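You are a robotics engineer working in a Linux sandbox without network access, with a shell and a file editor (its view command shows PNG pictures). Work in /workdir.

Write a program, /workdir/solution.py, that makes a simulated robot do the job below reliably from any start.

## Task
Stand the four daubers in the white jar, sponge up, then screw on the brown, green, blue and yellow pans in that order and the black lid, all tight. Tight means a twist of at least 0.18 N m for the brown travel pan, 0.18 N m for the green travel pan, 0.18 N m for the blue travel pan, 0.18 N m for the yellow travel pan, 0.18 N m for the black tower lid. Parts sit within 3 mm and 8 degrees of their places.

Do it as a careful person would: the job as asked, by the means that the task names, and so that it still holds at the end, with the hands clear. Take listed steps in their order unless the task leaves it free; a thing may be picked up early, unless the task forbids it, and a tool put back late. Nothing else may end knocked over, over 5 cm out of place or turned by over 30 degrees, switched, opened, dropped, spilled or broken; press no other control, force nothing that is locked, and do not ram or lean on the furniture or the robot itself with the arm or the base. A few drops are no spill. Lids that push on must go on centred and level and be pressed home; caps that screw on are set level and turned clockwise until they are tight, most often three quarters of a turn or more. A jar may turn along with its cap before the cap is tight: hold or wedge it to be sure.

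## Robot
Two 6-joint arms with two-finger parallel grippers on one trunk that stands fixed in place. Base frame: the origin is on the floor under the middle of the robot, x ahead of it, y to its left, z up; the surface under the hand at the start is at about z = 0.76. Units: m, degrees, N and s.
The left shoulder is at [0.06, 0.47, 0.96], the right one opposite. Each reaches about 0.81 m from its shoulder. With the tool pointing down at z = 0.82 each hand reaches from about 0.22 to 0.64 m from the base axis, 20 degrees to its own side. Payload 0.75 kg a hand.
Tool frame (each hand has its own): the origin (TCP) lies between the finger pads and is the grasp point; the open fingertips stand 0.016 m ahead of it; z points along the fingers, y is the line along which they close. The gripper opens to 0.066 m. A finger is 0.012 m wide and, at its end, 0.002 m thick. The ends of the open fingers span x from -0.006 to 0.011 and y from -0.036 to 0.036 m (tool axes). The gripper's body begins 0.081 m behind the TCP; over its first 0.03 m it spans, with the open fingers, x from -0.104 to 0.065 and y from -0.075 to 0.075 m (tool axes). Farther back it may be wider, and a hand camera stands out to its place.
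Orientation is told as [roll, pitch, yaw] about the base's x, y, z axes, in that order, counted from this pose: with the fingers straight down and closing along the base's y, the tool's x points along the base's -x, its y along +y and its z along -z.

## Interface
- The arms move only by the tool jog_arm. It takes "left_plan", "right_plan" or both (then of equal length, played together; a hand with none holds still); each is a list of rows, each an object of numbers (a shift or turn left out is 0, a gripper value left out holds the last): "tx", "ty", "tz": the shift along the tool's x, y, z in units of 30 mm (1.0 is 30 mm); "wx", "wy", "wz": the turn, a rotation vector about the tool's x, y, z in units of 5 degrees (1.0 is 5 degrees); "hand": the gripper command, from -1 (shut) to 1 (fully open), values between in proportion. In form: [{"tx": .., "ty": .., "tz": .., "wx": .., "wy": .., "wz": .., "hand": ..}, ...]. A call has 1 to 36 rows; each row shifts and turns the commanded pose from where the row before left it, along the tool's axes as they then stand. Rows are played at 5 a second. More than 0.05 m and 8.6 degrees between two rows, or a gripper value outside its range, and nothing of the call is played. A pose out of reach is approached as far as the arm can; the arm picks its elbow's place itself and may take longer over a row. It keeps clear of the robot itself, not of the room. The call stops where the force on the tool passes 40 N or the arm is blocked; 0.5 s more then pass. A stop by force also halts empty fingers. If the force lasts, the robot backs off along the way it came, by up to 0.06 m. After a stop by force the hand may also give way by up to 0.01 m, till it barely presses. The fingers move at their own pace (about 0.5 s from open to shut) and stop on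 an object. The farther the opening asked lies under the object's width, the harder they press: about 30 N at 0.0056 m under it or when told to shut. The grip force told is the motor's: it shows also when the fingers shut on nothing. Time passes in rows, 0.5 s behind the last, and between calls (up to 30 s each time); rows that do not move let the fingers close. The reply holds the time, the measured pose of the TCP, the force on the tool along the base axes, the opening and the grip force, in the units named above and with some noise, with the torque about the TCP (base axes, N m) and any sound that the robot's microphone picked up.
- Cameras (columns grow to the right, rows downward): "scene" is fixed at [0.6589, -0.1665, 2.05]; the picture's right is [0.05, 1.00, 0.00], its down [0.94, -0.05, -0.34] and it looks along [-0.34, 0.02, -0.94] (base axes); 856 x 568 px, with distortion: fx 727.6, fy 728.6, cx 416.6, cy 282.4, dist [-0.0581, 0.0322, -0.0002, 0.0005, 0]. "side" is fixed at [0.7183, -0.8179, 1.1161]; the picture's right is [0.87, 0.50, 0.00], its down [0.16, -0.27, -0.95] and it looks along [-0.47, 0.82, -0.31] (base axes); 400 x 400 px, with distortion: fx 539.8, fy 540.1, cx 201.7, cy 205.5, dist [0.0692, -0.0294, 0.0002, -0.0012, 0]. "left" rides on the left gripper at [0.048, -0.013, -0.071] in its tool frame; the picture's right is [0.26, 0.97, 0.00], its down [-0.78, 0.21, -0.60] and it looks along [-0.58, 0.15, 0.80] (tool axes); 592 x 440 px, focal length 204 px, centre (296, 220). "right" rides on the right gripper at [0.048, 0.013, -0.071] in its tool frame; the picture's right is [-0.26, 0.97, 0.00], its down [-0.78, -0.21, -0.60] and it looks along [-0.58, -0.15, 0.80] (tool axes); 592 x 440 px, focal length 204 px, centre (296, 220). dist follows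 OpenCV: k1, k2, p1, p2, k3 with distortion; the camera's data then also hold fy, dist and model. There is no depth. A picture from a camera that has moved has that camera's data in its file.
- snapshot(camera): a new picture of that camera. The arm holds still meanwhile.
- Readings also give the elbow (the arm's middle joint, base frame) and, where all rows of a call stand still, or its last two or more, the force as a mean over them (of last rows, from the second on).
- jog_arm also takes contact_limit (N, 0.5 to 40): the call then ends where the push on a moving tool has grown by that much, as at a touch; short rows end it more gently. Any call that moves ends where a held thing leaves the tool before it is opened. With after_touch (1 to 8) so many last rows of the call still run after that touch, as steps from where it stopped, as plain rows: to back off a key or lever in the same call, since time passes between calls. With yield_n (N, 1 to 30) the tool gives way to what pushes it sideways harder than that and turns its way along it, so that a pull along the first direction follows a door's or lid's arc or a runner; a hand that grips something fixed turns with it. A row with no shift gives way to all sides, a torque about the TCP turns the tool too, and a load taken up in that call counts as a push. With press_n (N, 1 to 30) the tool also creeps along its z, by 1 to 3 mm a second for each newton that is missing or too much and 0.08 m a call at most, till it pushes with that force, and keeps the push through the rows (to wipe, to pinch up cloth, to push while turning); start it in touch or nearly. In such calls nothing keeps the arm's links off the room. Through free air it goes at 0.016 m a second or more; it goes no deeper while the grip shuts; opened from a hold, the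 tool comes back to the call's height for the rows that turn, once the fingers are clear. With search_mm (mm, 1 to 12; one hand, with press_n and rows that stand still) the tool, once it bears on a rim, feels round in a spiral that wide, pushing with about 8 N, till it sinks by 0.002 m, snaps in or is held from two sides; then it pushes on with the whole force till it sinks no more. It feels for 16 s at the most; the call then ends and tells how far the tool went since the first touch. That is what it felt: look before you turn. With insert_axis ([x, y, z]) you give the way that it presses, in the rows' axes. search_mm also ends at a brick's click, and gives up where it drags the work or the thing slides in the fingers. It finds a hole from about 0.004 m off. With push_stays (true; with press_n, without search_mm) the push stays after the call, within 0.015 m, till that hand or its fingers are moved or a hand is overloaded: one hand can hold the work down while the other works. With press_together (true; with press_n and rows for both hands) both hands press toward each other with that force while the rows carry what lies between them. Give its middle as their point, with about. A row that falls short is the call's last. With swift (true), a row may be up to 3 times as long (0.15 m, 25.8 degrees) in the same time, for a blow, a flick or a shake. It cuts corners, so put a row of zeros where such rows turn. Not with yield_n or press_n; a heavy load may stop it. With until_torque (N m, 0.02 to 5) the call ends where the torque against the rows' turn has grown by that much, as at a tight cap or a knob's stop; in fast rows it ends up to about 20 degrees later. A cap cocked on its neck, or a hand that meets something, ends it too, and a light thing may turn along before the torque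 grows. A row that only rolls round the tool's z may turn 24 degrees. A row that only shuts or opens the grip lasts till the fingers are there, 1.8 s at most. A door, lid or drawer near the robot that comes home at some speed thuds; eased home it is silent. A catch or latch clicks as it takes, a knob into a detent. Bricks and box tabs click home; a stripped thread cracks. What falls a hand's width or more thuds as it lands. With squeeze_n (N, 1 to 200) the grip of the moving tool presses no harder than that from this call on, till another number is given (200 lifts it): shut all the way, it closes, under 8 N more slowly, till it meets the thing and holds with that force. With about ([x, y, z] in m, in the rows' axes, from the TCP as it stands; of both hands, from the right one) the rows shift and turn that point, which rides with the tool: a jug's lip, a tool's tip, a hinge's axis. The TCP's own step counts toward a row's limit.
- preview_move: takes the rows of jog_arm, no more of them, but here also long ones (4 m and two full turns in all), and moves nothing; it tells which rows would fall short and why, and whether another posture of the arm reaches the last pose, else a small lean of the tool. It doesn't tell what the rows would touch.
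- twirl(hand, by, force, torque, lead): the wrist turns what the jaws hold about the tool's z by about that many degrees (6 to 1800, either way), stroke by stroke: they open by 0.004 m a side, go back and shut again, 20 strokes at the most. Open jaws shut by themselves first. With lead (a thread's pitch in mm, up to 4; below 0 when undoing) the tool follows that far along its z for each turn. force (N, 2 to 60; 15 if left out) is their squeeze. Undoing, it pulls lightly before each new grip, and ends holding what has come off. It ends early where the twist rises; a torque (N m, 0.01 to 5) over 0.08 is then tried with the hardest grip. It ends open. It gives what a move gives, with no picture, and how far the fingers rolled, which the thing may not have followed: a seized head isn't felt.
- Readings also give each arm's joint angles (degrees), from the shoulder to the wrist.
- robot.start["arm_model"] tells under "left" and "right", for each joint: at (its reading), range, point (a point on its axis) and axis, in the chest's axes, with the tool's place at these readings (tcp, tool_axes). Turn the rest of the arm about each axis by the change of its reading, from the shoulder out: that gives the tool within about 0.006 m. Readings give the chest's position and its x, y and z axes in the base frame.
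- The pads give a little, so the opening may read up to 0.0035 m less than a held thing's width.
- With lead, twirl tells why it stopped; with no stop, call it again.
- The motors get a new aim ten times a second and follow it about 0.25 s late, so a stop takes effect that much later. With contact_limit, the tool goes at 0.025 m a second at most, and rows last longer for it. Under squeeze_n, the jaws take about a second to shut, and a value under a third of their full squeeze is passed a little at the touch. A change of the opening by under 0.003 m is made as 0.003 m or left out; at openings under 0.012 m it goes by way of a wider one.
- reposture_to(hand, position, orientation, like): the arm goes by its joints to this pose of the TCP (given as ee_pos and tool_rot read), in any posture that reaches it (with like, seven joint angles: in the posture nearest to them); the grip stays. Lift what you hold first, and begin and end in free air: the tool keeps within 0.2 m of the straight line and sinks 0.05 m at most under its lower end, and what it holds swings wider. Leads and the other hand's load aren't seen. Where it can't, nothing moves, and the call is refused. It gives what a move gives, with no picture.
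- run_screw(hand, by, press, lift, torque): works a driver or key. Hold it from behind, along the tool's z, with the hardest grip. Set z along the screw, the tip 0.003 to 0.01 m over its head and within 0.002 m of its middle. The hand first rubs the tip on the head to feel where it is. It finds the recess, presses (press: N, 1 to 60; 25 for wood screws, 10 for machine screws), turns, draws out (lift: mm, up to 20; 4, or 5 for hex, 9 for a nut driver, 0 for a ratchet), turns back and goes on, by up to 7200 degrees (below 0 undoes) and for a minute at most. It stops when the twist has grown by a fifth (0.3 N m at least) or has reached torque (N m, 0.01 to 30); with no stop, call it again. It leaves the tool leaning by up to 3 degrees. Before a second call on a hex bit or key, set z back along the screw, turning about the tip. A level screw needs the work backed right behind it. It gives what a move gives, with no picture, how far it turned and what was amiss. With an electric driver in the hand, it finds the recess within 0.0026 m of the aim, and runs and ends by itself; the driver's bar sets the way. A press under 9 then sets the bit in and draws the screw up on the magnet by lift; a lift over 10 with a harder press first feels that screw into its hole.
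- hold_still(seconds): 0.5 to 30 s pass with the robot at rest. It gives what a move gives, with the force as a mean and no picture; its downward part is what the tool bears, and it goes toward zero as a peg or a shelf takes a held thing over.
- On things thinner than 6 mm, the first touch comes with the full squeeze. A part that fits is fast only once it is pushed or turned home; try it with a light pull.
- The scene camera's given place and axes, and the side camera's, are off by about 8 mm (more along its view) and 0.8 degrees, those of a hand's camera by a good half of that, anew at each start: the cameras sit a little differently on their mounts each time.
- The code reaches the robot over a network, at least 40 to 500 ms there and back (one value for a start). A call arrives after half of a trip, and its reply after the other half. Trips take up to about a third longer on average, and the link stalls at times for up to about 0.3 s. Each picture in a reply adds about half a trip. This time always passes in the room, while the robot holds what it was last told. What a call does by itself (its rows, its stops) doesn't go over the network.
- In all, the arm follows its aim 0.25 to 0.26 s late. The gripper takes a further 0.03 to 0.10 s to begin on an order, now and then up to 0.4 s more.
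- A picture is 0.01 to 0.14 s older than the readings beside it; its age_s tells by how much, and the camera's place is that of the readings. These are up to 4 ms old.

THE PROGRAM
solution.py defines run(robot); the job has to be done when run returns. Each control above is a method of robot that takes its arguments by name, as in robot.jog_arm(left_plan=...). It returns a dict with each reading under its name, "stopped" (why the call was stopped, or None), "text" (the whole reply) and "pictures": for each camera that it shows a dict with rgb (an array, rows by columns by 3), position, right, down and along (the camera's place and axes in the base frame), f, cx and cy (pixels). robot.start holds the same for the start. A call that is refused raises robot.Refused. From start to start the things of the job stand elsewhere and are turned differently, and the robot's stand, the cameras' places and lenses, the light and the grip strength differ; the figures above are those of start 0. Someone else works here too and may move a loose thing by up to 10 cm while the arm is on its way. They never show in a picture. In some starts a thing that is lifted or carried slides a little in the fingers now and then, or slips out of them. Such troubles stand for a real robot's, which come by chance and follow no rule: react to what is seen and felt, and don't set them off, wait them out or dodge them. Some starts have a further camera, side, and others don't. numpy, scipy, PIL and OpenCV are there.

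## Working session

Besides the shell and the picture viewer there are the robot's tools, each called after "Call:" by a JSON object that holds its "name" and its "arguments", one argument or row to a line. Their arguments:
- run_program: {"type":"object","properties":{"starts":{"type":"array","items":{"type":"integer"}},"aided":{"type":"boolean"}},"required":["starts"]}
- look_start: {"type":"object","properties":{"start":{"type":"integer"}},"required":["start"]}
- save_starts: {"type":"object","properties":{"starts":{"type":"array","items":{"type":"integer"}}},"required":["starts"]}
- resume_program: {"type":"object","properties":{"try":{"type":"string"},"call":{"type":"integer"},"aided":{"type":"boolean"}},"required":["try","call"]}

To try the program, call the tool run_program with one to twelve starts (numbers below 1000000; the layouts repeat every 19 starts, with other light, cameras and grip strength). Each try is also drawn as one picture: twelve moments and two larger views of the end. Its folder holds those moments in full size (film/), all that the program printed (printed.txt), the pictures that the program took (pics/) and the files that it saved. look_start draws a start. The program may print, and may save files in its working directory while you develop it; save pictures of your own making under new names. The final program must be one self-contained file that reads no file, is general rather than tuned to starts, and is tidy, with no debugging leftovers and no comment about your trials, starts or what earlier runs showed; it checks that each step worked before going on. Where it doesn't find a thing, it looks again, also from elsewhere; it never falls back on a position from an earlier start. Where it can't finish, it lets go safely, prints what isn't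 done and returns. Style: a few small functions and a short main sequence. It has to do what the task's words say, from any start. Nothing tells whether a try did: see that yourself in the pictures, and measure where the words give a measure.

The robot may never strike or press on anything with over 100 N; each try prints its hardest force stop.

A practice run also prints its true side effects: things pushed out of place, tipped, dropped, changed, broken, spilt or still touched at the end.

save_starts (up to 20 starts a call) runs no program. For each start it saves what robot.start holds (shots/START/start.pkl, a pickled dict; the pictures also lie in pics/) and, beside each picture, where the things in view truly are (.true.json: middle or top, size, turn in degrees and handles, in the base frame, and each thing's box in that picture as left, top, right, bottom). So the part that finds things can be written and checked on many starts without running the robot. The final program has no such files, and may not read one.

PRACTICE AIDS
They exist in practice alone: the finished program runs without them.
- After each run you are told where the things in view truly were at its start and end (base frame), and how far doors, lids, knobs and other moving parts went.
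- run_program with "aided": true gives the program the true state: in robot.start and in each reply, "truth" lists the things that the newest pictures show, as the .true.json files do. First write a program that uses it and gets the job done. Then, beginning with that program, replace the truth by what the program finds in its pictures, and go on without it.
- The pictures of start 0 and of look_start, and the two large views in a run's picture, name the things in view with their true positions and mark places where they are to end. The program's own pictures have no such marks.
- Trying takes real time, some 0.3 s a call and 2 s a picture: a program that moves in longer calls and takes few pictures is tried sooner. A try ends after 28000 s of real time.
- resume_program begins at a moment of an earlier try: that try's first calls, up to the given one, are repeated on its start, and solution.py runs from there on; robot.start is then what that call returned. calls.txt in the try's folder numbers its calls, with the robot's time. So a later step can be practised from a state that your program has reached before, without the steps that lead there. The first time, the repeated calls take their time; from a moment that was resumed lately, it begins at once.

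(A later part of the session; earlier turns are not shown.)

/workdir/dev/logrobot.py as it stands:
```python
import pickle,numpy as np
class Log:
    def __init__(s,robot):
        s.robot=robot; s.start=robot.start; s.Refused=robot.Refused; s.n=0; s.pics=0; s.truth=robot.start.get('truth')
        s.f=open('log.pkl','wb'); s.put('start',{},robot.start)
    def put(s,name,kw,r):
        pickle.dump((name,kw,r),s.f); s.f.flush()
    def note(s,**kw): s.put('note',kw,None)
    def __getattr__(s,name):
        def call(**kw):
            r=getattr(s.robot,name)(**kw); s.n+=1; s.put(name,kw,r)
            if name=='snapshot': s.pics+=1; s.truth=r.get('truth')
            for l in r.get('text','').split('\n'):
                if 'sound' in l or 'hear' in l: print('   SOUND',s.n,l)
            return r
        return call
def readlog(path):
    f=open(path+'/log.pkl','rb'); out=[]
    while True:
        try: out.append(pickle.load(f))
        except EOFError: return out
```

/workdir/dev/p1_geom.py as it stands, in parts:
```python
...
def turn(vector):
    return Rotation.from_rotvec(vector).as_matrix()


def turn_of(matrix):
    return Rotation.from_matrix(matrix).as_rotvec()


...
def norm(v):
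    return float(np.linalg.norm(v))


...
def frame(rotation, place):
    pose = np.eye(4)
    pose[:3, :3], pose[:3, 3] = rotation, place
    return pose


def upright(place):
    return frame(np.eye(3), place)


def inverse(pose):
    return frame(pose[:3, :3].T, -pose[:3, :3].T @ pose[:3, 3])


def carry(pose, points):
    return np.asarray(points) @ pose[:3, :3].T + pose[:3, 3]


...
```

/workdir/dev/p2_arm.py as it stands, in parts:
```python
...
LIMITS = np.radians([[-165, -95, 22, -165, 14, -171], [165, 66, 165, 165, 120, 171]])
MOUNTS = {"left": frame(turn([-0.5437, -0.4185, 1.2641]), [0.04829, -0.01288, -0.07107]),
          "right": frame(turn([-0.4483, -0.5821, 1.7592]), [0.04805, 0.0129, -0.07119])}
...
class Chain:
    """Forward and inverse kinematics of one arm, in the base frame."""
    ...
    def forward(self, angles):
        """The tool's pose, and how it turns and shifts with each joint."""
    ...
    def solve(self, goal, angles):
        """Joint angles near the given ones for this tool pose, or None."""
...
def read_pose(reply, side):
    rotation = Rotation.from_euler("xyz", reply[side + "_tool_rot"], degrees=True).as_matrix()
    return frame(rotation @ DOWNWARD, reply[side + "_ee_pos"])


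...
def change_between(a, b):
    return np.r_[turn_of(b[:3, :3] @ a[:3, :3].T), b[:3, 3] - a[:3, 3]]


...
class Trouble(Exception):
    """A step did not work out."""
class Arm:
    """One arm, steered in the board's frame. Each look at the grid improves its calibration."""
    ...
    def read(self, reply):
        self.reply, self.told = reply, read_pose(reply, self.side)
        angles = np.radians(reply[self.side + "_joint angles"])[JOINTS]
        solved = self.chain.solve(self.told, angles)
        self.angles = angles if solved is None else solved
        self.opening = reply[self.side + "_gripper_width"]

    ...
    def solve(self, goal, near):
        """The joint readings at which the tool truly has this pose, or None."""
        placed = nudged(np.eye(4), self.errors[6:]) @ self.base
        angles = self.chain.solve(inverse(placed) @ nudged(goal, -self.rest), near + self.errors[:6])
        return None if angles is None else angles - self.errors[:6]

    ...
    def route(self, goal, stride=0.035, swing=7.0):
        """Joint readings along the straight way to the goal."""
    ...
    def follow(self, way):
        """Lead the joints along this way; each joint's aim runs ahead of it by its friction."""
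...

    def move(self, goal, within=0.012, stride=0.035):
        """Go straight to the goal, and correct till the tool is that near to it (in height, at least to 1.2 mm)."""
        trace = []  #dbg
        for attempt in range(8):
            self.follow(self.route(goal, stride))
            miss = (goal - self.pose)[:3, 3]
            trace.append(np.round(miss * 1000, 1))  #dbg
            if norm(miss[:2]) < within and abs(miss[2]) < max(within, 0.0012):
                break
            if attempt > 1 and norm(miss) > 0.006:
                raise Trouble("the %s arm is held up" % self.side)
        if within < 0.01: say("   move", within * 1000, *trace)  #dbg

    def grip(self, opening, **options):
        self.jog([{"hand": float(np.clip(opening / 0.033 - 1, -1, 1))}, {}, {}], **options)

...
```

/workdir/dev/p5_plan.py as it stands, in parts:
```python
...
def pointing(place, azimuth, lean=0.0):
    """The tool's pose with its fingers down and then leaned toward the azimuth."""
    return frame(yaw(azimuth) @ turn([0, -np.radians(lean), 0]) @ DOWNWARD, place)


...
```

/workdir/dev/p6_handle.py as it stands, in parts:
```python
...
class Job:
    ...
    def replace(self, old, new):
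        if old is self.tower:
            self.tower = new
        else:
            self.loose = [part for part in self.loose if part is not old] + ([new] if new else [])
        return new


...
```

View /tmp/a.png

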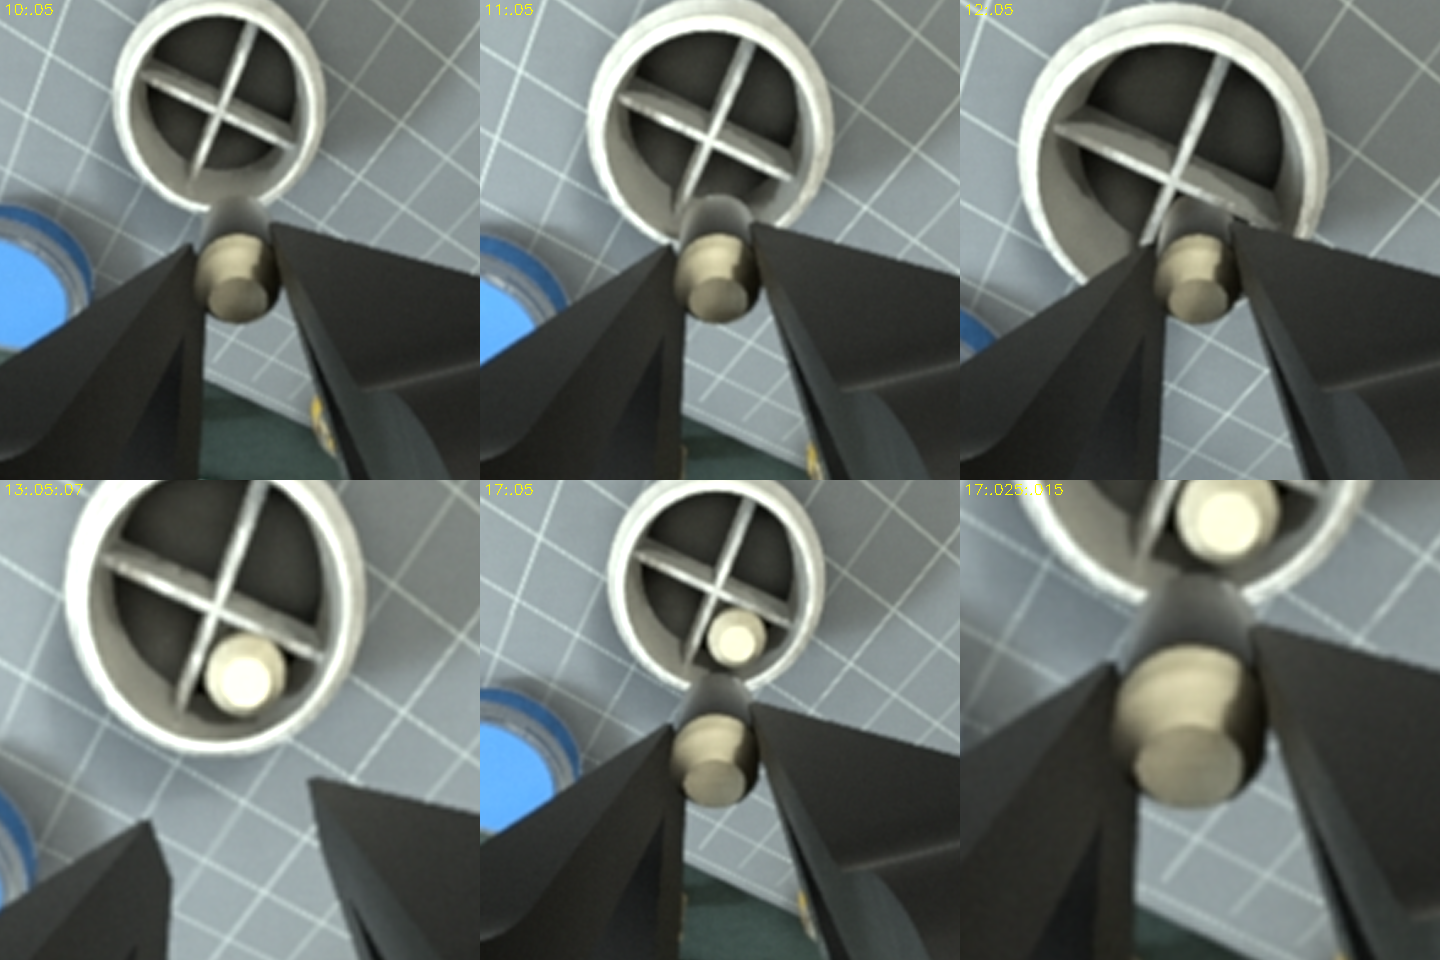

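```bash
cd /workdir/dev; cat > t29.py <<'E'
from p6_handle import *; from logrobot import readlog
import sys
np.set_printoptions(precision=2)
L=readlog('/workdir/runs/'+sys.argv[1]); s=L[0][2]; side='right'
ch=Chain(s['arm_model'][side],np.array(s['chest position'])); C=read_pose(s,side); q=ch.solve(C,np.radians(s[side+'_joint angles'])[JOINTS]); qm=q.copy()
n=0
for name,kw,r in L[1:]:
    if name=='note': continue
    n+=1
    if name!='jog_arm' or side+'_plan' not in kw: continue
    q0=q
    for row in kw[side+'_plan']:
        g=lambda k:row.get(k,0)
        C=C@frame(turn(np.radians(5)*np.array([g('wx'),g('wy'),g('wz')])),.03*np.array([g('tx'),g('ty'),g('tz')])); q=ch.solve(C,q)
    m=ch.solve(read_pose(r,side),q)
    print(n,len(kw[side+'_plan']),'cmd',np.degrees(q-q0),'moved',np.degrees(m-qm),'lag',np.degrees(q-m)); qm=m
E
python3 t29.py 019_start1 | tail -52
```

```text
1 12 cmd [-50.57 -42.73  51.45  -0.14 -10.09 -50.51] moved [-50.84 -42.96  51.49   0.49 -10.15 -50.96] lag [ 0.27  0.24 -0.04 -0.63  0.06  0.45]
12 9 cmd [ 28.78  38.21 -11.95  -0.25 -25.31  -1.38] moved [ 28.79  38.03 -11.41  -0.3  -25.35  -1.  ] lag [ 0.26  0.41 -0.58 -0.59  0.1   0.08]
14 10 cmd [ -5.71   4.15   0.08  -0.35  -5.11 -50.13] moved [ -5.21   4.28  -0.22  -0.27  -4.71 -50.18] lag [-0.24  0.28 -0.27 -0.67 -0.3   0.13]
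16 12 cmd [ 0.88 -4.78  6.03 -0.03 -1.66 65.97] moved [ 0.2  -3.7   5.17  0.07 -1.83 64.96] lag [ 0.44 -0.8   0.59 -0.76 -0.14  1.14]
18 9 cmd [-24.87 -38.47   5.28   4.12  32.45 -12.81] moved [-24.77 -38.55   6.51   4.06  31.83 -12.31] lag [ 0.34 -0.72 -0.64 -0.7   0.48  0.63]
20 3 cmd [0. 0. 0. 0. 0. 0.] moved [-0.69 -0.4  -0.18  0.43  0.16 -0.8 ] lag [ 1.03 -0.32 -0.46 -1.13  0.32  1.43]
21 16 cmd [ 37.    88.53 -78.89  -0.29  -7.05 -23.29] moved [ 37.85  88.3  -79.55  -1.26  -6.28 -21.7 ] lag [ 0.17 -0.09  0.2  -0.16 -0.45 -0.16]
22 3 cmd [ 0.21 -2.39 -0.15  0.75 -0.48 -0.11] moved [ 0.25 -0.56 -0.81  0.73 -0.12 -0.08] lag [ 0.13 -1.92  0.86 -0.14 -0.81 -0.19]
24 3 cmd [-0.83  3.24  2.4  -0.54 -3.63 -0.21] moved [-0.42  1.37  2.32 -0.31 -3.96 -0.11] lag [-0.28 -0.05  0.94 -0.37 -0.48 -0.28]
25 3 cmd [ 0.52  0.54 -1.31 -0.13  0.57 -0.1 ] moved [ 0.08  0.64 -0.7  -0.29  0.41 -0.03] lag [ 0.16 -0.15  0.33 -0.22 -0.32 -0.34]
26 4 cmd [ 0.01  1.1   1.47  0.35 -2.32 -0.06] moved [ 0.03  1.37 -0.1   0.08 -1.55 -0.28] lag [ 0.14 -0.42  1.9   0.05 -1.09 -0.12]
27 3 cmd [-0.01  0.21  1.15  0.08 -1.26  0.79] moved [ 0.    0.35  1.26  0.31 -1.49  0.53] lag [ 0.13 -0.55  1.8  -0.18 -0.86  0.14]
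28 3 cmd [-0.01 -1.63 -0.85 -0.47  0.58 -0.69] moved [ 0.   -0.19  0.16 -0.2   0.04 -0.64] lag [ 0.12 -1.99  0.78 -0.44 -0.32  0.08]
29 3 cmd [0. 0. 0. 0. 0. 0.] moved [-0.02 -0.05 -0.47 -0.23  0.57  0.07] lag [ 0.14 -1.94  1.26 -0.21 -0.89  0.01]
30 4 cmd [-0.   -1.54 -0.92  0.    2.46 -0.02] moved [ 0.03 -1.21 -0.92 -0.05  2.23  0.07] lag [ 0.11 -2.27  1.26 -0.16 -0.66 -0.07]
31 5 cmd [  0.63 -19.4   27.24   0.5   -7.56  14.18] moved [  0.67 -20.59  28.2    0.53  -8.32  13.84] lag [ 0.07 -1.08  0.3  -0.19  0.09  0.26]
33 3 cmd [ 0.48  3.57  0.74 -1.42 -2.02  0.94] moved [ 0.35  1.97  0.9  -1.31 -2.06  0.94] lag [ 0.19  0.52  0.14 -0.29  0.13  0.27]
35 4 cmd [ 0.29  3.12 -4.88  0.03  4.58  0.17] moved [ 0.11  3.23 -4.11  0.01  4.28  0.08] lag [ 0.37  0.41 -0.62 -0.27  0.43  0.35]
36 3 cmd [ 0.12 -1.67  1.12  0.21 -0.59 -0.  ] moved [ 0.13 -0.02 -0.07  0.24  0.37  0.17] lag [ 0.36 -1.24  0.57 -0.3  -0.53  0.18]
37 4 cmd [-0.02  2.12  0.8  -0.26 -1.7  -0.37] moved [ 0.06  0.68  0.77 -0.21 -1.94 -0.06] lag [ 0.28  0.19  0.6  -0.35 -0.28 -0.13]
38 3 cmd [-0.49 -1.66  0.06  0.19  0.73 -0.1 ] moved [-0.   -0.11  0.23 -0.    0.49 -0.38] lag [-0.21 -1.36  0.43 -0.16 -0.05  0.15]
39 3 cmd [-0.06 -0.07 -1.11  0.07 -0.61  0.56] moved [-0.03 -0.16 -0.69  0.28 -0.67  0.35] lag [-0.25 -1.27  0.01 -0.37  0.02  0.36]
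40 3 cmd [-0.05  1.6   1.34 -0.36  0.56 -0.3 ] moved [-0.02  0.06  0.95 -0.57  0.42  0.09] lag [-0.28  0.27  0.4  -0.16  0.17 -0.03]
41 3 cmd [-0.01  0.03 -1.03  0.48 -0.01 -0.16] moved [-0.02  0.26 -0.56  0.32  0.39 -0.11] lag [-0.27  0.03 -0.07  0.   -0.23 -0.08]
42 3 cmd [ 0.01 -1.78  0.68  0.05 -0.57 -0.04] moved [-0.04 -0.08 -0.11  0.29 -0.32 -0.15] lag [-0.22 -1.66  0.72 -0.24 -0.48  0.03]
43 3 cmd [ 0.52 -0.15  0.25 -0.4  -0.08  0.44] moved [ 0.   -0.43  0.37 -0.02 -0.34 -0.01] lag [ 0.3  -1.38  0.6  -0.62 -0.22  0.48]
44 3 cmd [ 0.03  1.91 -0.79 -0.23  0.47  0.11] moved [ 0.14  0.46 -0.19 -0.59  0.43  0.46] lag [ 0.19  0.07 -0.01 -0.26 -0.18  0.13]
45 4 cmd [-0.6   0.87  1.21  0.64 -1.84 -0.72] moved [-0.12  0.69  0.48  0.52 -1.48 -0.47] lag [-0.28  0.25  0.72 -0.15 -0.54 -0.11]
46 3 cmd [ 0.51  0.17  0.11 -0.36 -0.25  0.47] moved [-0.01  0.24  0.12  0.01 -0.26 -0.02] lag [ 0.24  0.17  0.71 -0.52 -0.54  0.38]
48 3 cmd [0. 0. 0. 0. 0. 0.] moved [ 0.06  0.14  0.02 -0.09  0.04  0.09] lag [ 0.18  0.04  0.69 -0.42 -0.58  0.28]
49 5 cmd [ 0.01 -4.12 -2.1   0.03  4.26 -0.49] moved [-0.06 -3.03 -0.72 -0.21  3.37 -0.15] lag [ 0.25 -1.05 -0.69 -0.19  0.31 -0.07]
50 3 cmd [-1.19 -3.09  2.38  1.59 -2.53 -0.95] moved [-0.72 -2.8   1.01  1.66 -1.84 -0.86] lag [-0.22 -1.34  0.68 -0.25 -0.38 -0.15]
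53 3 cmd [ 0.01 -1.38 -2.72 -0.    3.64  0.39] moved [-0.06 -1.3  -1.9  -0.07  3.51 -0.1 ] lag [-0.14 -1.42 -0.15 -0.18 -0.25  0.33]
54 14 cmd [-37.58 -69.05  55.55   0.17  14.3    8.86] moved [-38.49 -70.32  55.53   0.8   13.4    8.13] lag [ 0.77 -0.15 -0.12 -0.82  0.65  1.06]
56 3 cmd [0. 0. 0. 0. 0. 0.] moved [-0.43 -0.08  0.09  0.24  0.19 -0.42] lag [ 1.2  -0.07 -0.22 -1.05  0.46  1.49]
57 12 cmd [ 25.24  63.53 -34.45  -1.16 -27.16  -4.69] moved [ 26.14  62.99 -33.97  -1.6  -26.95  -3.38] lag [ 0.3   0.46 -0.71 -0.62  0.25  0.18]
59 3 cmd [ 0.18  2.52  2.67  0.27 -5.9  -0.02] moved [ 0.09  2.86  1.14  0.15 -5.19 -0.36] lag [ 0.39  0.13  0.82 -0.5  -0.46  0.52]
60 3 cmd [ 0.02 -1.69  0.68  0.12 -0.3   0.51] moved [ 0.13 -0.49  1.04  0.   -0.77  0.49] lag [ 0.29 -1.07  0.47 -0.38  0.01  0.53]
61 4 cmd [-0.62  3.18  0.18  0.14 -1.84 -0.59] moved [-0.18  1.59  0.33  0.5  -1.62 -0.67] lag [-0.15  0.52  0.33 -0.75 -0.2   0.62]
62 3 cmd [ 0.51  1.06 -1.08 -0.57 -1.03  0.41] moved [-0.03  1.17 -0.34 -0.24 -1.11  0.16] lag [ 0.39  0.41 -0.41 -1.08 -0.12  0.87]
63 3 cmd [ 0.12 -1.54  1.17 -0.11  0.67  0.14] moved [ 0.31 -0.18  0.4  -0.43  0.4   0.6 ] lag [ 0.19 -0.95  0.35 -0.76  0.15  0.41]
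64 3 cmd [-0.72  1.45 -0.92  0.58 -0.73 -0.66] moved [-0.22  0.26 -0.26  0.47 -0.32 -0.63] lag [-0.31  0.24 -0.31 -0.66 -0.26  0.38]
65 3 cmd [0. 0. 0. 0. 0. 0.] moved [-0.03  0.05 -0.06 -0.01 -0.08 -0.12] lag [-0.28  0.19 -0.24 -0.65 -0.18  0.5 ]
66 4 cmd [ 0.03 -3.54 -0.57  0.01  3.25 -0.  ] moved [-0.01 -2.15 -0.63  0.02  3.17  0.15] lag [-0.24 -1.19 -0.19 -0.66 -0.1   0.35]
67 6 cmd [ 13.59   6.45 -20.23  -0.43  14.87  -3.97] moved [ 13.01   4.91 -19.91  -0.78  14.95  -3.71] lag [ 0.34  0.35 -0.5  -0.31 -0.18  0.09]
```

```bash
cd /workdir/dev; sed -e "s/m=ch.solve(read_pose(r,side),q)/m=np.radians(r[side+'_joint angles'])[JOINTS]; d=change_between(ch.forward(m)[0],read_pose(r,side))/" -e "s/'lag',np.degrees(q-m))/'lag',np.degrees(q-m),np.degrees(d[:3]),d[3:]*1e3)/" t29.py > t30.py; python3 t30.py 019_start1 | tail -42 | sed 's/  */ /g'
```

```text
16 12 cmd [ 0.88 -4.78 6.03 -0.03 -1.66 65.97] moved [ 0.3 -3.7 5.1 0. -1.8 65.1] lag [ 0.36 -0.84 0.7 -0.72 -0.19 1. ] [0.02 0.03 0.05] [-0.2 -0.51 -0.27]
18 9 cmd [-24.87 -38.47 5.28 4.12 32.45 -12.81] moved [-24.8 -38.6 6.6 4.1 31.8 -12.4] lag [ 0.3 -0.7 -0.62 -0.7 0.46 0.58] [-0. 0. 0.01] [ 0.07 -0.13 -0.12]
20 3 cmd [0. 0. 0. 0. 0. 0.] moved [-0.7 -0.4 -0.2 0.4 0.1 -0.8] lag [ 1. -0.3 -0.42 -1.1 0.36 1.38] [0.02 0.08 0.02] [-0.2 -0.03 -0.23]
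21 16 cmd [ 37. 88.53 -78.89 -0.29 -7.05 -23.29] moved [ 37.8 88.3 -79.6 -1.2 -6.2 -21.7] lag [ 0.19 -0.08 0.28 -0.19 -0.5 -0.21] [-0.06 0.02 0.07] [-0.21 -0.13 -0.62]
22 3 cmd [ 0.21 -2.39 -0.15 0.75 -0.48 -0.11] moved [ 0.3 -0.5 -0.8 0.7 0. -0.1] lag [ 0.1 -1.96 0.94 -0.14 -0.97 -0.21] [ 0.09 -0.09 -0.02] [ 0.47 0.01 -0.02]
24 3 cmd [-0.83 3.24 2.4 -0.54 -3.63 -0.21] moved [-0.5 1.3 2.4 -0.3 -4.1 -0.2] lag [-0.23 -0.02 0.94 -0.38 -0.5 -0.22] [-0.01 -0.01 -0.01] [-0.31 0.38 -0.23]
25 3 cmd [ 0.52 0.54 -1.31 -0.13 0.57 -0.1 ] moved [ 0.1 0.6 -0.6 -0.3 0.3 0. ] lag [ 0.19 -0.08 0.22 -0.22 -0.23 -0.31] [-0.03 0.04 0. ] [-0.18 0.22 -0.15]
26 4 cmd [ 0.01 1.1 1.47 0.35 -2.32 -0.06] moved [ 0. 1.4 -0.2 0.1 -1.5 -0.2] lag [ 0.2 -0.38 1.9 0.04 -1.05 -0.17] [-0.06 0.04 0.12] [-0.51 0.21 -0.39]
27 3 cmd [-0.01 0.21 1.15 0.08 -1.26 0.79] moved [ 0. 0.3 1.4 0.3 -1.5 0.5] lag [ 0.19 -0.46 1.65 -0.19 -0.82 0.11] [ 0. -0.01 0.09] [-0.21 0.6 -0.15]
28 3 cmd [-0.01 -1.63 -0.85 -0.47 0.58 -0.69] moved [ 0. -0.1 0. -0.2 0.1 -0.7] lag [ 0.18 -1.99 0.8 -0.45 -0.34 0.12] [-0. -0.01 0.03] [-0.43 0.43 -0.01]
29 3 cmd [0. 0. 0. 0. 0. 0.] moved [ 0.1 0. -0.5 -0.3 0.6 0.1] lag [ 0.08 -1.99 1.3 -0.15 -0.94 0.02] [ 0.08 -0. -0.09] [ 0.38 -0.2 0.32]
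30 4 cmd [-0. -1.54 -0.92 0. 2.46 -0.02] moved [ 0. -1.2 -1. 0. 2.3 0. ] lag [ 0.08 -2.33 1.38 -0.15 -0.78 0.01] [ 0.04 -0.04 -0.12] [ 0.22 -0.21 0.03]
31 5 cmd [ 0.63 -19.4 27.24 0.5 -7.56 14.18] moved [ 0.6 -20.7 28.3 0.5 -8.4 13.9] lag [ 0.11 -1.03 0.32 -0.15 0.06 0.29] [-0. 0.05 0. ] [-0.36 0.26 -0.5 ]
33 3 cmd [ 0.48 3.57 0.74 -1.42 -2.02 0.94] moved [ 0.4 2. 1. -1.3 -2.1 1. ] lag [ 0.18 0.53 0.06 -0.27 0.14 0.23] [ 0.05 -0.03 0.02] [0.3 0.26 0.28]
35 4 cmd [ 0.29 3.12 -4.88 0.03 4.58 0.17] moved [ 0.1 3.2 -4.2 0. 4.3 0. ] lag [ 0.37 0.45 -0.62 -0.25 0.42 0.39] [-0.02 0.05 -0.05] [-0.15 -0. -0.41]
36 3 cmd [ 0.12 -1.67 1.12 0.21 -0.59 -0. ] moved [0.1 0. 0. 0.3 0.3 0.2] lag [ 0.39 -1.21 0.51 -0.34 -0.46 0.19] [-0.04 -0.01 0.04] [-0.07 0.15 0.08]
37 4 cmd [-0.02 2.12 0.8 -0.26 -1.7 -0.37] moved [ 0.1 0.7 0.8 -0.2 -1.9 0. ] lag [ 0.27 0.2 0.51 -0.4 -0.26 -0.17] [ 0.02 -0.08 0.06] [0.48 0.12 0.34]
38 3 cmd [-0.49 -1.66 0.06 0.19 0.73 -0.1 ] moved [ 0. -0.1 0.1 0. 0.5 -0.4] lag [-0.23 -1.36 0.46 -0.21 -0.03 0.12] [-0.07 0. 0.04] [ 0.03 -0.4 -0.19]
39 3 cmd [-0.06 -0.07 -1.11 0.07 -0.61 0.56] moved [-0.1 -0.1 -0.7 0.3 -0.6 0.3] lag [-0.19 -1.33 0.05 -0.45 -0.04 0.38] [ 0. -0.1 0.06] [-0.13 0.24 0.29]
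40 3 cmd [-0.05 1.6 1.34 -0.36 0.56 -0.3 ] moved [ 0. 0. 1. -0.6 0.3 0.1] lag [-0.24 0.27 0.4 -0.21 0.22 -0.02] [-0.07 0. 0.05] [-0.24 -0.01 0.01]
41 3 cmd [-0.01 0.03 -1.03 0.48 -0.01 -0.16] moved [ 0. 0.3 -0.6 0.3 0.5 -0.1] lag [-0.25 0. -0.04 -0.03 -0.29 -0.08] [ 0.02 -0.06 0.03] [0.03 0.11 0.14]
42 3 cmd [ 0.01 -1.78 0.68 0.05 -0.57 -0.04] moved [ 0. -0.2 0. 0.3 -0.4 -0.2] lag [-0.25 -1.58 0.64 -0.28 -0.45 0.08] [-0.05 -0. -0.05] [ 0.34 -0.1 -0.36]
43 3 cmd [ 0.52 -0.15 0.25 -0.4 -0.08 0.44] moved [ 0. -0.3 0.1 -0.1 -0.2 0.1] lag [ 0.27 -1.43 0.79 -0.58 -0.33 0.42] [0.01 0.05 0.01] [-0.36 -0.45 -0.47]
44 3 cmd [ 0.03 1.91 -0.79 -0.23 0.47 0.11] moved [ 0.1 0.4 0. -0.6 0.4 0.4] lag [ 0.21 0.09 0. -0.2 -0.26 0.13] [ 0.08 -0. -0.01] [-0.12 0.38 -0.18]
45 4 cmd [-0.6 0.87 1.21 0.64 -1.84 -0.72] moved [-0.1 0.7 0.5 0.6 -1.5 -0.4] lag [-0.29 0.25 0.71 -0.17 -0.6 -0.18] [ 0.04 -0.06 0.07] [ 0.26 0.11 -0.02]
46 3 cmd [ 0.51 0.17 0.11 -0.36 -0.25 0.47] moved [ 0. 0.3 0.1 0. -0.3 0. ] lag [ 0.22 0.12 0.72 -0.52 -0.56 0.28] [ 0.05 -0.05 0.08] [0.22 0.01 0.43]
48 3 cmd [0. 0. 0. 0. 0. 0.] moved [ 0. 0.1 0. -0.1 0. 0. ] lag [ 0.22 0.02 0.72 -0.42 -0.56 0.28] [-0.03 0.03 0.05] [-0.43 0.12 0.01]
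49 5 cmd [ 0.01 -4.12 -2.1 0.03 4.26 -0.49] moved [ 0. -3.1 -0.7 -0.2 3.4 -0.1] lag [ 0.24 -1. -0.68 -0.2 0.3 -0.11] [-0.04 0.03 0.03] [ 0.04 -0.2 -0.5 ]
50 3 cmd [-1.19 -3.09 2.38 1.59 -2.53 -0.95] moved [-0.7 -2.8 1.1 1.7 -1.9 -0.9] lag [-0.26 -1.29 0.6 -0.3 -0.33 -0.16] [-0.05 -0.02 -0.01] [ 0.49 -0.24 -0.1 ]
53 3 cmd [ 0.01 -1.38 -2.72 -0. 3.64 0.39] moved [-0.1 -1.2 -2. -0.2 3.6 0. ] lag [-0.14 -1.47 -0.13 -0.11 -0.29 0.23] [0.1 0.01 0.08] [-0.13 0.24 0.3 ]
54 14 cmd [-37.58 -69.05 55.55 0.17 14.3 8.86] moved [-38.6 -70.4 55.6 0.9 13.4 8. ] lag [ 0.88 -0.12 -0.17 -0.83 0.61 1.09] [-0.01 -0.05 0.08] [0.28 0.3 0.15]
56 3 cmd [0. 0. 0. 0. 0. 0.] moved [-0.4 -0.1 0. 0.3 0.2 -0.5] lag [ 1.28 -0.02 -0.17 -1.13 0.41 1.59] [-0.09 0.05 -0.02] [ 0.04 -0.04 -0.44]
57 12 cmd [ 25.24 63.53 -34.45 -1.16 -27.16 -4.69] moved [ 26.2 63. -33.9 -1.6 -27. -3.3] lag [ 0.32 0.51 -0.73 -0.69 0.25 0.2 ] [-0.07 -0.01 0.04] [ 0.07 -0.06 -0.26]
59 3 cmd [ 0.18 2.52 2.67 0.27 -5.9 -0.02] moved [ 0.1 2.9 1.1 0.1 -5.2 -0.4] lag [ 0.4 0.13 0.84 -0.53 -0.45 0.57] [-0.04 0.02 -0.03] [-0.15 -0.09 -0.08]
60 3 cmd [ 0.02 -1.69 0.68 0.12 -0.3 0.51] moved [ 0.1 -0.5 1. 0. -0.7 0.5] lag [ 0.32 -1.06 0.53 -0.4 -0.04 0.58] [-0.02 -0.01 0. ] [-0.28 0.08 -0.28]
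61 4 cmd [-0.62 3.18 0.18 0.14 -1.84 -0.59] moved [-0.2 1.6 0.4 0.5 -1.7 -0.7] lag [-0.1 0.52 0.31 -0.77 -0.18 0.69] [-0.01 -0.01 -0. ] [-0.15 0.33 0.12]
62 3 cmd [ 0.51 1.06 -1.08 -0.57 -1.03 0.41] moved [ 0. 1.1 -0.4 -0.3 -1. 0.2] lag [ 0.41 0.48 -0.37 -1.04 -0.21 0.9 ] [ 0.02 0.03 -0.03] [-0.27 0.18 -0.66]
63 3 cmd [ 0.12 -1.54 1.17 -0.11 0.67 0.14] moved [ 0.3 -0.1 0.4 -0.4 0.4 0.6] lag [ 0.23 -0.97 0.39 -0.75 0.06 0.44] [ 0.04 -0.05 0. ] [-0.1 0.31 -0.04]
64 3 cmd [-0.72 1.45 -0.92 0.58 -0.73 -0.66] moved [-0.2 0.3 -0.3 0.5 -0.4 -0.6] lag [-0.29 0.18 -0.22 -0.68 -0.27 0.38] [-0.02 0. 0.03] [-0.35 -0.12 0.1 ]
65 3 cmd [0. 0. 0. 0. 0. 0.] moved [ 0. 0. 0. 0. -0.1 -0.1] lag [-0.29 0.18 -0.22 -0.68 -0.17 0.48] [-0.03 0. 0.04] [-0.05 -0.2 -0. ]
66 4 cmd [ 0.03 -3.54 -0.57 0.01 3.25 -0. ] moved [ 0. -2.1 -0.6 0. 3.2 0.1] lag [-0.26 -1.26 -0.19 -0.66 -0.12 0.37] [ 0.05 -0.08 -0.04] [0.35 0.01 0.54]
67 6 cmd [ 13.59 6.45 -20.23 -0.43 14.87 -3.97] moved [ 13. 4.8 -19.9 -0.8 14.9 -3.7] lag [ 0.33 0.39 -0.52 -0.3 -0.16 0.11] [-0.03 0.05 -0.03] [-0.02 -0.08 -0.27]
```

```bash
cd /workdir; cat > solution.py <<'E'
import sys,pickle; sys.path.insert(0,'/workdir/dev')
from p6_handle import *
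from logrobot import Log
np.set_printoptions(precision=2)
def run(robot):
    a=Arm(Log(robot),'right'); a.move(pointing([.38,-.1,.12],50)); 
    def seq(tag,rows,n):
        out=[]
        for i in range(n):
            p=a.told; a.jog(rows(i) if callable(rows) else rows); c=inverse(p)@a.told; out.append(np.r_[c[:3,3]*1e3,np.degrees(turn_of(c[:3,:3]))])
        print(tag)
        for r in np.array(out).T: print('   ',' '.join('%5.2f'%x for x in r))
    seq('down 2',[{'tz':2/30}],12)
    seq('zero',[{}],6)
    seq('down .4',[{'tz':.4/30}],14)
    seq('down 2 + tiny rot',[{'tz':2/30,'wy':.002}],10)
    seq('side .4',[{'ty':.4/30}],22)
    seq('radial .4',[{'tx':-.4/30}],22)
    seq('down 2 in 3 rows',[{'tz':2/90}]*3,8)
    seq('rot y',[{'wy':.04}],14)
E
```

```text
(no output)
```

Call:
{"name": "run_program", "arguments": {
  "starts": [1],
  "aided": true
}}

```text
start 1: the program ran to its end; ended at 124 s after 109 calls; force stops 0; side effects: none; picture: runs/020_start1/film.png
truly, at the start (base frame, m): white dauber jar middle [0.393, -0.112, 0.783], turned 97.0 degrees; dauber middle [0.454, -0.057, 0.78], turned 176.0 degrees; dauber middle [0.425, -0.22, 0.78], turned 116.0 degrees; dauber middle [0.329, 0.005, 0.78], turned -98.0 degrees; dauber middle [0.524, -0.056, 0.774], turned -7.0 degrees; brown travel pan middle [0.302, -0.242, 0.775], turned -2.0 degrees; green travel pan middle [0.355, 0.13, 0.775], turned -60.0 degrees; blue travel pan middle [0.485, -0.145, 0.775], turned 173.0 degrees; yellow travel pan middle [0.469, 0.013, 0.775], turned 14.0 degrees; black tower lid middle [0.421, -0.302, 0.773], turned 116.0 degrees; grey project board middle [0.386, -0.09, 0.763], turned -91.0 degrees
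truly, at the end (base frame, m): white dauber jar middle [0.393, -0.112, 0.783], turned 97.0 degrees; dauber middle [0.454, -0.057, 0.78], turned 176.0 degrees; dauber middle [0.425, -0.22, 0.78], turned 116.0 degrees; dauber middle [0.329, 0.005, 0.78], turned -98.0 degrees; dauber middle [0.524, -0.056, 0.774], turned -7.0 degrees; brown travel pan middle [0.302, -0.242, 0.775], turned -2.0 degrees; green travel pan middle [0.355, 0.13, 0.775], turned -60.0 degrees; blue travel pan middle [0.485, -0.145, 0.775], turned 173.0 degrees; yellow travel pan middle [0.469, 0.013, 0.775], turned 14.0 degrees; black tower lid middle [0.421, -0.302, 0.773], turned 116.0 degrees; grey project board middle [0.386, -0.09, 0.763], turned -91.0 degrees; fine red paintbrush middle [0.624, -0.041, 0.768], turned -33.0 degrees; glass craft mat middle [0.74, -0.033, 0.762], turned -90.0 degrees; landscape card middle [0.748, -0.088, 0.767], turned -136.0 degrees; red rubber stamp strip middle [0.727, -0.294, 0.762], turned -99.0 degrees; cloud stencil pack middle [0.722, -0.274, 0.764], turned -81.0 degrees
0.14  0.14  0.07  0.14  0.28 -0.22  0.07  0.13  0.06  0.08  0.02  0.17 -0.09  0.06  0.13 -0.01  0.12  0.06 -0.09  0.06 -0.01  0.13
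     0.01  0.01  0.08  0.01  0.02  0.05  0.08  0.15  0.08 -0.06  1.42  0.51  0.21  0.08  0.15  0.14  1.08  0.08  0.99  0.08  0.92  0.15
     0.20  0.20  0.50  0.20  0.40  0.10  0.20  0.10  0.10  0.20  0.20  0.10  0.10  0.10  0.10  0.10  0.20 -0.00 -0.10  0.10  0.20  0.20
     0.00  0.00 -0.00  0.00  0.00 -0.00  0.00 -0.00  0.00  0.00 -0.00  0.00 -0.00  0.00  0.00  0.00 -0.00  0.00  0.00 -0.00  0.00  0.00
     0.00  0.00  0.10  0.00  0.10 -0.10  0.10 -0.00  0.00  0.00 -0.00  0.00 -0.00  0.10  0.00  0.00  0.00 -0.00  0.00  0.10  0.00  0.00
     0.00  0.00  0.00  0.00  0.00 -0.00  0.00 -0.10  0.10  0.00 -0.10  0.10 -0.10  0.10  0.00  0.00 -0.10  0.10  0.00 -0.10  0.10  0.00
radial .4
     0.00  0.05 -0.08 -0.08  0.28 -0.50 -0.37 -0.22 -0.58 -0.22 -0.63 -0.15 -0.14 -0.72 -0.14 -0.08 -0.14 -1.16 -0.22 -0.83 -0.15 -0.50
     0.00  0.22  0.06  0.06  0.02  0.03  0.18  0.05  0.09  0.05 -0.13  0.13 -0.01  0.08 -0.01  0.06 -0.01  0.18  0.05 -0.22  0.13  0.03
     0.10  0.00  0.00  0.00  0.80 -0.40 -0.10 -0.10 -0.10 -0.00  0.70 -0.10 -0.00 -0.40 -0.00 -0.10 -0.10  1.20 -0.10 -0.00 -0.10 -0.90
     0.00  0.00  0.00  0.00  0.00  0.00 -0.00  0.00  0.00  0.00  0.00  0.00  0.00  0.00  0.00  0.00  0.00  0.00  0.00  0.00  0.00  0.00
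     0.00  0.00  0.00  0.00  0.20  0.00 -0.10  0.00  0.00  0.00  0.00  0.00  0.00  0.10  0.00  0.00  0.00  0.00  0.00  0.00  0.00  0.00
     0.00  0.00  0.00  0.00  0.00  0.00 -0.00  0.00  0.00  0.00  0.00  0.00  0.00  0.00 -0.10  0.00  0.00  0.00  0.00  0.00  0.00  0.00
down 2 in 3 rows
    -0.36 -0.64 -1.15 -0.07 -0.28 -0.29 -0.92  0.21
     0.04  0.01  0.18  0.06 -0.03  0.12 -0.01  0.09
     0.50  2.60  0.60  2.10  2.50  2.10  1.70  1.70
     0.00  0.00  0.00 -0.00  0.00  0.00  0.00  0.00
    -0.10  0.00 -0.30  0.10  0.00  0.00 -0.20  0.10
    -0.00  0.00  0.00 -0.00  0.00  0.00  0.00 -0.00
rot y
     0.00  2.73 -0.22  0.78 -0.22  0.08  0.25  0.15 -0.60  0.21 -0.14  0.33 -0.29 -0.14
     0.00  0.60  0.05 -0.00  0.05 -0.06  0.16  0.01 -0.26 -0.19 -0.01 -0.40 -0.02 -0.01
     0.20  2.89 -0.00 -0.09 -0.00  0.00  0.91 -0.20 -0.52  0.61 -0.01 -0.19  0.09 -0.01
     0.00 -0.20  0.00 -0.00  0.00  0.00  0.00 -0.00 -0.00 -0.00  0.00  0.10  0.00 -0.00
     0.00  0.90  0.00  0.20  0.00  0.30  0.20  0.30  0.20  0.20  0.00  0.70  0.10 -0.10
     0.00  0.10  0.00  0.00  0.00  0.00  0.00  0.00  0.00  0.00  0.00  0.00  0.00 -0.00
```

```bash
cd /workdir; cat runs/$(ls runs | tail -1)/printed.txt | head -36
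```

```text
down 2
    -0.71 -1.25 -1.15 -0.83 -0.77 -0.25 -0.64 -0.19  0.75 -0.83 -0.13 -0.05
    -0.20 -0.39  0.18 -0.99 -0.14 -0.17  0.01  0.05 -0.22 -0.08 -0.01  0.06
     2.30  0.69  0.60  2.60  0.40  2.70  0.30  2.60  2.29  2.01  1.80  2.20
     0.00  0.00  0.10 -0.10  0.00 -0.00  0.00  0.00 -0.00  0.00  0.00 -0.00
     0.00 -0.30 -0.20 -0.10 -0.20  0.10 -0.20  0.10 -0.10  0.00 -0.10  0.10
     0.00 -0.00  0.00 -0.10 -0.00  0.00  0.00 -0.00  0.00  0.00  0.00 -0.00
zero
     0.14  0.09  0.15  0.14  0.19  0.08
     0.01 -0.21 -0.13  0.01  0.23 -0.06
     0.40  0.40  0.20  0.30  0.10  0.20
     0.00  0.00  0.00  0.00 -0.00  0.00
     0.00  0.10  0.00  0.00  0.10  0.00
     0.00 -0.00  0.00  0.00  0.00  0.00
down .4
     0.14  0.01 -0.34  0.08  0.13  0.08  0.08  0.08  0.00 -0.49  0.37 -0.06  0.00  0.14
     0.01 -0.14 -0.10 -0.06  0.15 -0.06 -0.06 -0.06  0.00 -0.11 -0.04 -0.08  0.00  0.01
     0.20  0.20  0.50  0.20  0.70  0.20  0.20  0.30  0.10  0.30  1.10  0.20  0.20  0.20
     0.00  0.00  0.00  0.00  0.00  0.00  0.00  0.00  0.00  0.00 -0.00  0.00  0.00 -0.00
     0.00  0.00  0.00  0.00  0.00  0.00  0.10  0.00  0.00 -0.20  0.10 -0.10  0.00  0.10
     0.00  0.00  0.00  0.00  0.00  0.00 -0.00  0.00  0.00  0.10  0.00 -0.00  0.00  0.00
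down 2 + tiny rot
    -0.76  0.15 -0.04  0.24  0.58 -0.14 -0.05  0.32 -0.71  0.11
    -0.14  0.15 -0.22 -0.05  0.05  0.13 -0.08 -0.12  0.08 -0.21
     0.90  2.90  1.20  2.50  2.29  1.60  1.40  2.90  1.10  2.40
     0.00  0.00 -0.00  0.00 -0.00  0.00  0.00 -0.00 -0.00  0.00
    -0.20  0.10 -0.10  0.00  0.20 -0.20 -0.10  0.20 -0.10  0.10
     0.00 -0.00  0.00  0.00 -0.00  0.00  0.00 -0.00  0.00 -0.00
side .4
     0.14  0.14  0.07  0.14  0.28 -0.22  0.07  0.13  0.06  0.08  0.02  0.17 -0.09  0.06  0.13 -0.01  0.12  0.06 -0.09  0.06 -0.01  0.13
     0.01  0.01  0.08  0.01  0.02  0.05  0.08  0.15  0.08 -0.06  1.42  0.51  0.21  0.08  0.15  0.14  1.08  0.08  0.99  0.08  0.92  0.15
     0.20  0.20  0.50  0.20  0.40  0.10  0.20  0.10  0.10  0.20  0.20  0.10  0.10  0.10  0.10  0.10  0.20 -0.00 -0.10  0.10  0.20  0.20
     0.00  0.00 -0.00  0.00  0.00 -0.00  0.00 -0.00  0.00  0.00 -0.00  0.00 -0.00  0.00  0.00  0.00 -0.00  0.00  0.00 -0.00  0.00  0.00
     0.00  0.00  0.10  0.00  0.10 -0.10  0.10 -0.00  0.00  0.00 -0.00  0.00 -0.00  0.10  0.00  0.00  0.00 -0.00  0.00  0.10  0.00  0.00
     0.00  0.00  0.00  0.00  0.00 -0.00  0.00 -0.10  0.10  0.00 -0.10  0.10 -0.10  0.10  0.00  0.00 -0.10  0.10  0.00 -0.10  0.10  0.00
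radial .4
```

```bash
cd /workdir/dev; python3 - <<'E'
p='p2_arm.py'; s=open(p).read()
a=s.index('    def move(self'); b=s.index('    def grip(self')
s=s[:a]+'''    def miss(self, goal):
        """The way, in the tool's axes, from the fingertips to where the goal has them."""
        return carry(inverse(self.pose) @ goal, TIP) - TIP

    def trim(self, miss):
        """Shift the fingertips sideways by the wrist alone, which sticks less than the large joints."""
        pose, jacobian = self.chain.forward(self.angles)
        shifts = pose[:3, :3].T @ (jacobian[3:] + np.cross(jacobian[:3].T, pose[:3, :3] @ TIP).T)
        step = np.linalg.solve(shifts[:2, 3:5], miss[:2])
        self.follow([self.angles, self.angles + np.r_[0, 0, 0, np.clip(step, -0.02, 0.02), 0]])

    def move(self, goal, within=0.012, stride=0.035):
        """Go straight to the goal, and correct till the fingertips are that near (along the tool, or 1.3 mm)."""
        trace = []  #dbg
        for attempt in range(8):
            miss, bend = self.miss(goal), norm(change_between(self.pose, goal)[:3])
            trace.append(np.round(miss * 1000, 1))  #dbg
            deep_enough = abs(miss[2]) < max(within, 0.0013) and bend < max(0.02, 5 * within)
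            if attempt and deep_enough and norm(miss[:2]) < within:
                break
            if attempt > 2 and norm(miss) > max(within, 0.006):
                raise Trouble("the %s arm is held up" % self.side)
            if attempt and deep_enough and norm(miss) < 0.003:
                self.trim(miss)
            else:
                self.follow(self.route(self.pose @ upright(miss) if bend < 0.012 else goal, stride))
        if within < 0.003: say("   move", within * 1000, *trace[1:], "%.1f" % np.degrees(bend))  #dbg

'''+s[b:]
s=s.replace("MOUNTS = {","TIP = np.array([0, 0, 0.02])\nMOUNTS = {")
open(p,'w').write(s)
E
cat > ../solution.py <<'E'
import sys,pickle; sys.path.insert(0,'/workdir/dev')
from p6_handle import *
from logrobot import Log
def run(robot):
    a=Arm(Log(robot),'right')
    for x,y,az in ((.38,-.1,50),(.45,-.07,0),(.3,-.25,90),(.33,0,60),(.48,-.25,20)):
        a.move(pointing([x,y,.15],az)); print('at',x,y)
        for z,w in ((.12,.0006),(.11,.0006),(.103,.0006),(.096,.0006)): a.move(pointing([x+.002,y+.002,z],az),w,.012)
    print(np.degrees(a.band)*100)
E
```

```text
(no output)
```

Call:
{"name": "run_program", "arguments": {
  "starts": [1],
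  "aided": true
}}

```text
start 1: the program crashed; ended at 36 s after 22 calls; force stops 0; side effects: none; picture: runs/021_start1/film.png
truly, at the start (base frame, m): white dauber jar middle [0.393, -0.112, 0.783], turned 97.0 degrees; dauber middle [0.454, -0.057, 0.78], turned 176.0 degrees; dauber middle [0.425, -0.22, 0.78], turned 116.0 degrees; dauber middle [0.329, 0.005, 0.78], turned -98.0 degrees; dauber middle [0.524, -0.056, 0.774], turned -7.0 degrees; brown travel pan middle [0.302, -0.242, 0.775], turned -2.0 degrees; green travel pan middle [0.355, 0.13, 0.775], turned -60.0 degrees; blue travel pan middle [0.485, -0.145, 0.775], turned 173.0 degrees; yellow travel pan middle [0.469, 0.013, 0.775], turned 14.0 degrees; black tower lid middle [0.421, -0.302, 0.773], turned 116.0 degrees; grey project board middle [0.386, -0.09, 0.763], turned -91.0 degrees
truly, at the end (base frame, m): white dauber jar middle [0.393, -0.112, 0.783], turned 97.0 degrees; dauber middle [0.454, -0.057, 0.78], turned 176.0 degrees; dauber middle [0.425, -0.22, 0.78], turned 116.0 degrees; dauber middle [0.329, 0.005, 0.78], turned -98.0 degrees; dauber middle [0.524, -0.056, 0.774], turned -7.0 degrees; brown travel pan middle [0.302, -0.242, 0.775], turned -2.0 degrees; green travel pan middle [0.355, 0.13, 0.775], turned -60.0 degrees; blue travel pan middle [0.485, -0.145, 0.775], turned 173.0 degrees; yellow travel pan middle [0.469, 0.013, 0.775], turned 14.0 degrees; black tower lid middle [0.421, -0.302, 0.773], turned 116.0 degrees; grey project board middle [0.386, -0.09, 0.763], turned -91.0 degrees; fine red paintbrush middle [0.624, -0.041, 0.768], turned -33.0 degrees; glass craft mat middle [0.74, -0.033, 0.762], turned -90.0 degrees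; landscape card middle [0.748, -0.088, 0.767], turned -136.0 degrees; cloud stencil pack middle [0.722, -0.274, 0.764], turned -81.0 degrees; red rubber stamp strip middle [0.727, -0.294, 0.762], turned -99.0 degrees
at 0.38 -0.1
   move 0.6 [ 0.4  0.4 -1. ] 0.4
   move 0.6 [0.6 0.2 1.6] [-0.  -0.  -0.8] 0.3
   move 0.6 [ 0.2 -0.2 -1. ] 0.2
   move 0.6 [-0.9 -0.2 -0.4] [-1.5  0.3 -2.1] [2.6 0.6 3.1] [ 0.4  0.3 -1.2] 0.3
at 0.45 -0.07
   move 0.6 [-0.3 -0.5  0.4] 0.4
   move 0.6 [-0.8  0.3 -1.5] [1.  0.1 1.9] [ 0.1 -0.4  2. ] [-1.4 -0.6 -3.4] [1.5 0.8 1.7] [0.9 0.6 2.4] [-0.2 -1.1  0.6] 0.5
Traceback (most recent call last):
  File "solution.py", line 8, in run
    for z,w in ((.12,.0006),(.11,.0006),(.103,.0006),(.096,.0006)): a.move(pointing([x+.002,y+.002,z],az),w,.012)
                                                                    ~~~~~~^^^^^^^^^^^^^^^^^^^^^^^^^^^^^^^^^^^^^^^
  File "/workdir/dev/p2_arm.py", line 235, in move
    raise Trouble("the %s arm is held up" % self.side)
p2_arm.Trouble: the right arm is held up
```

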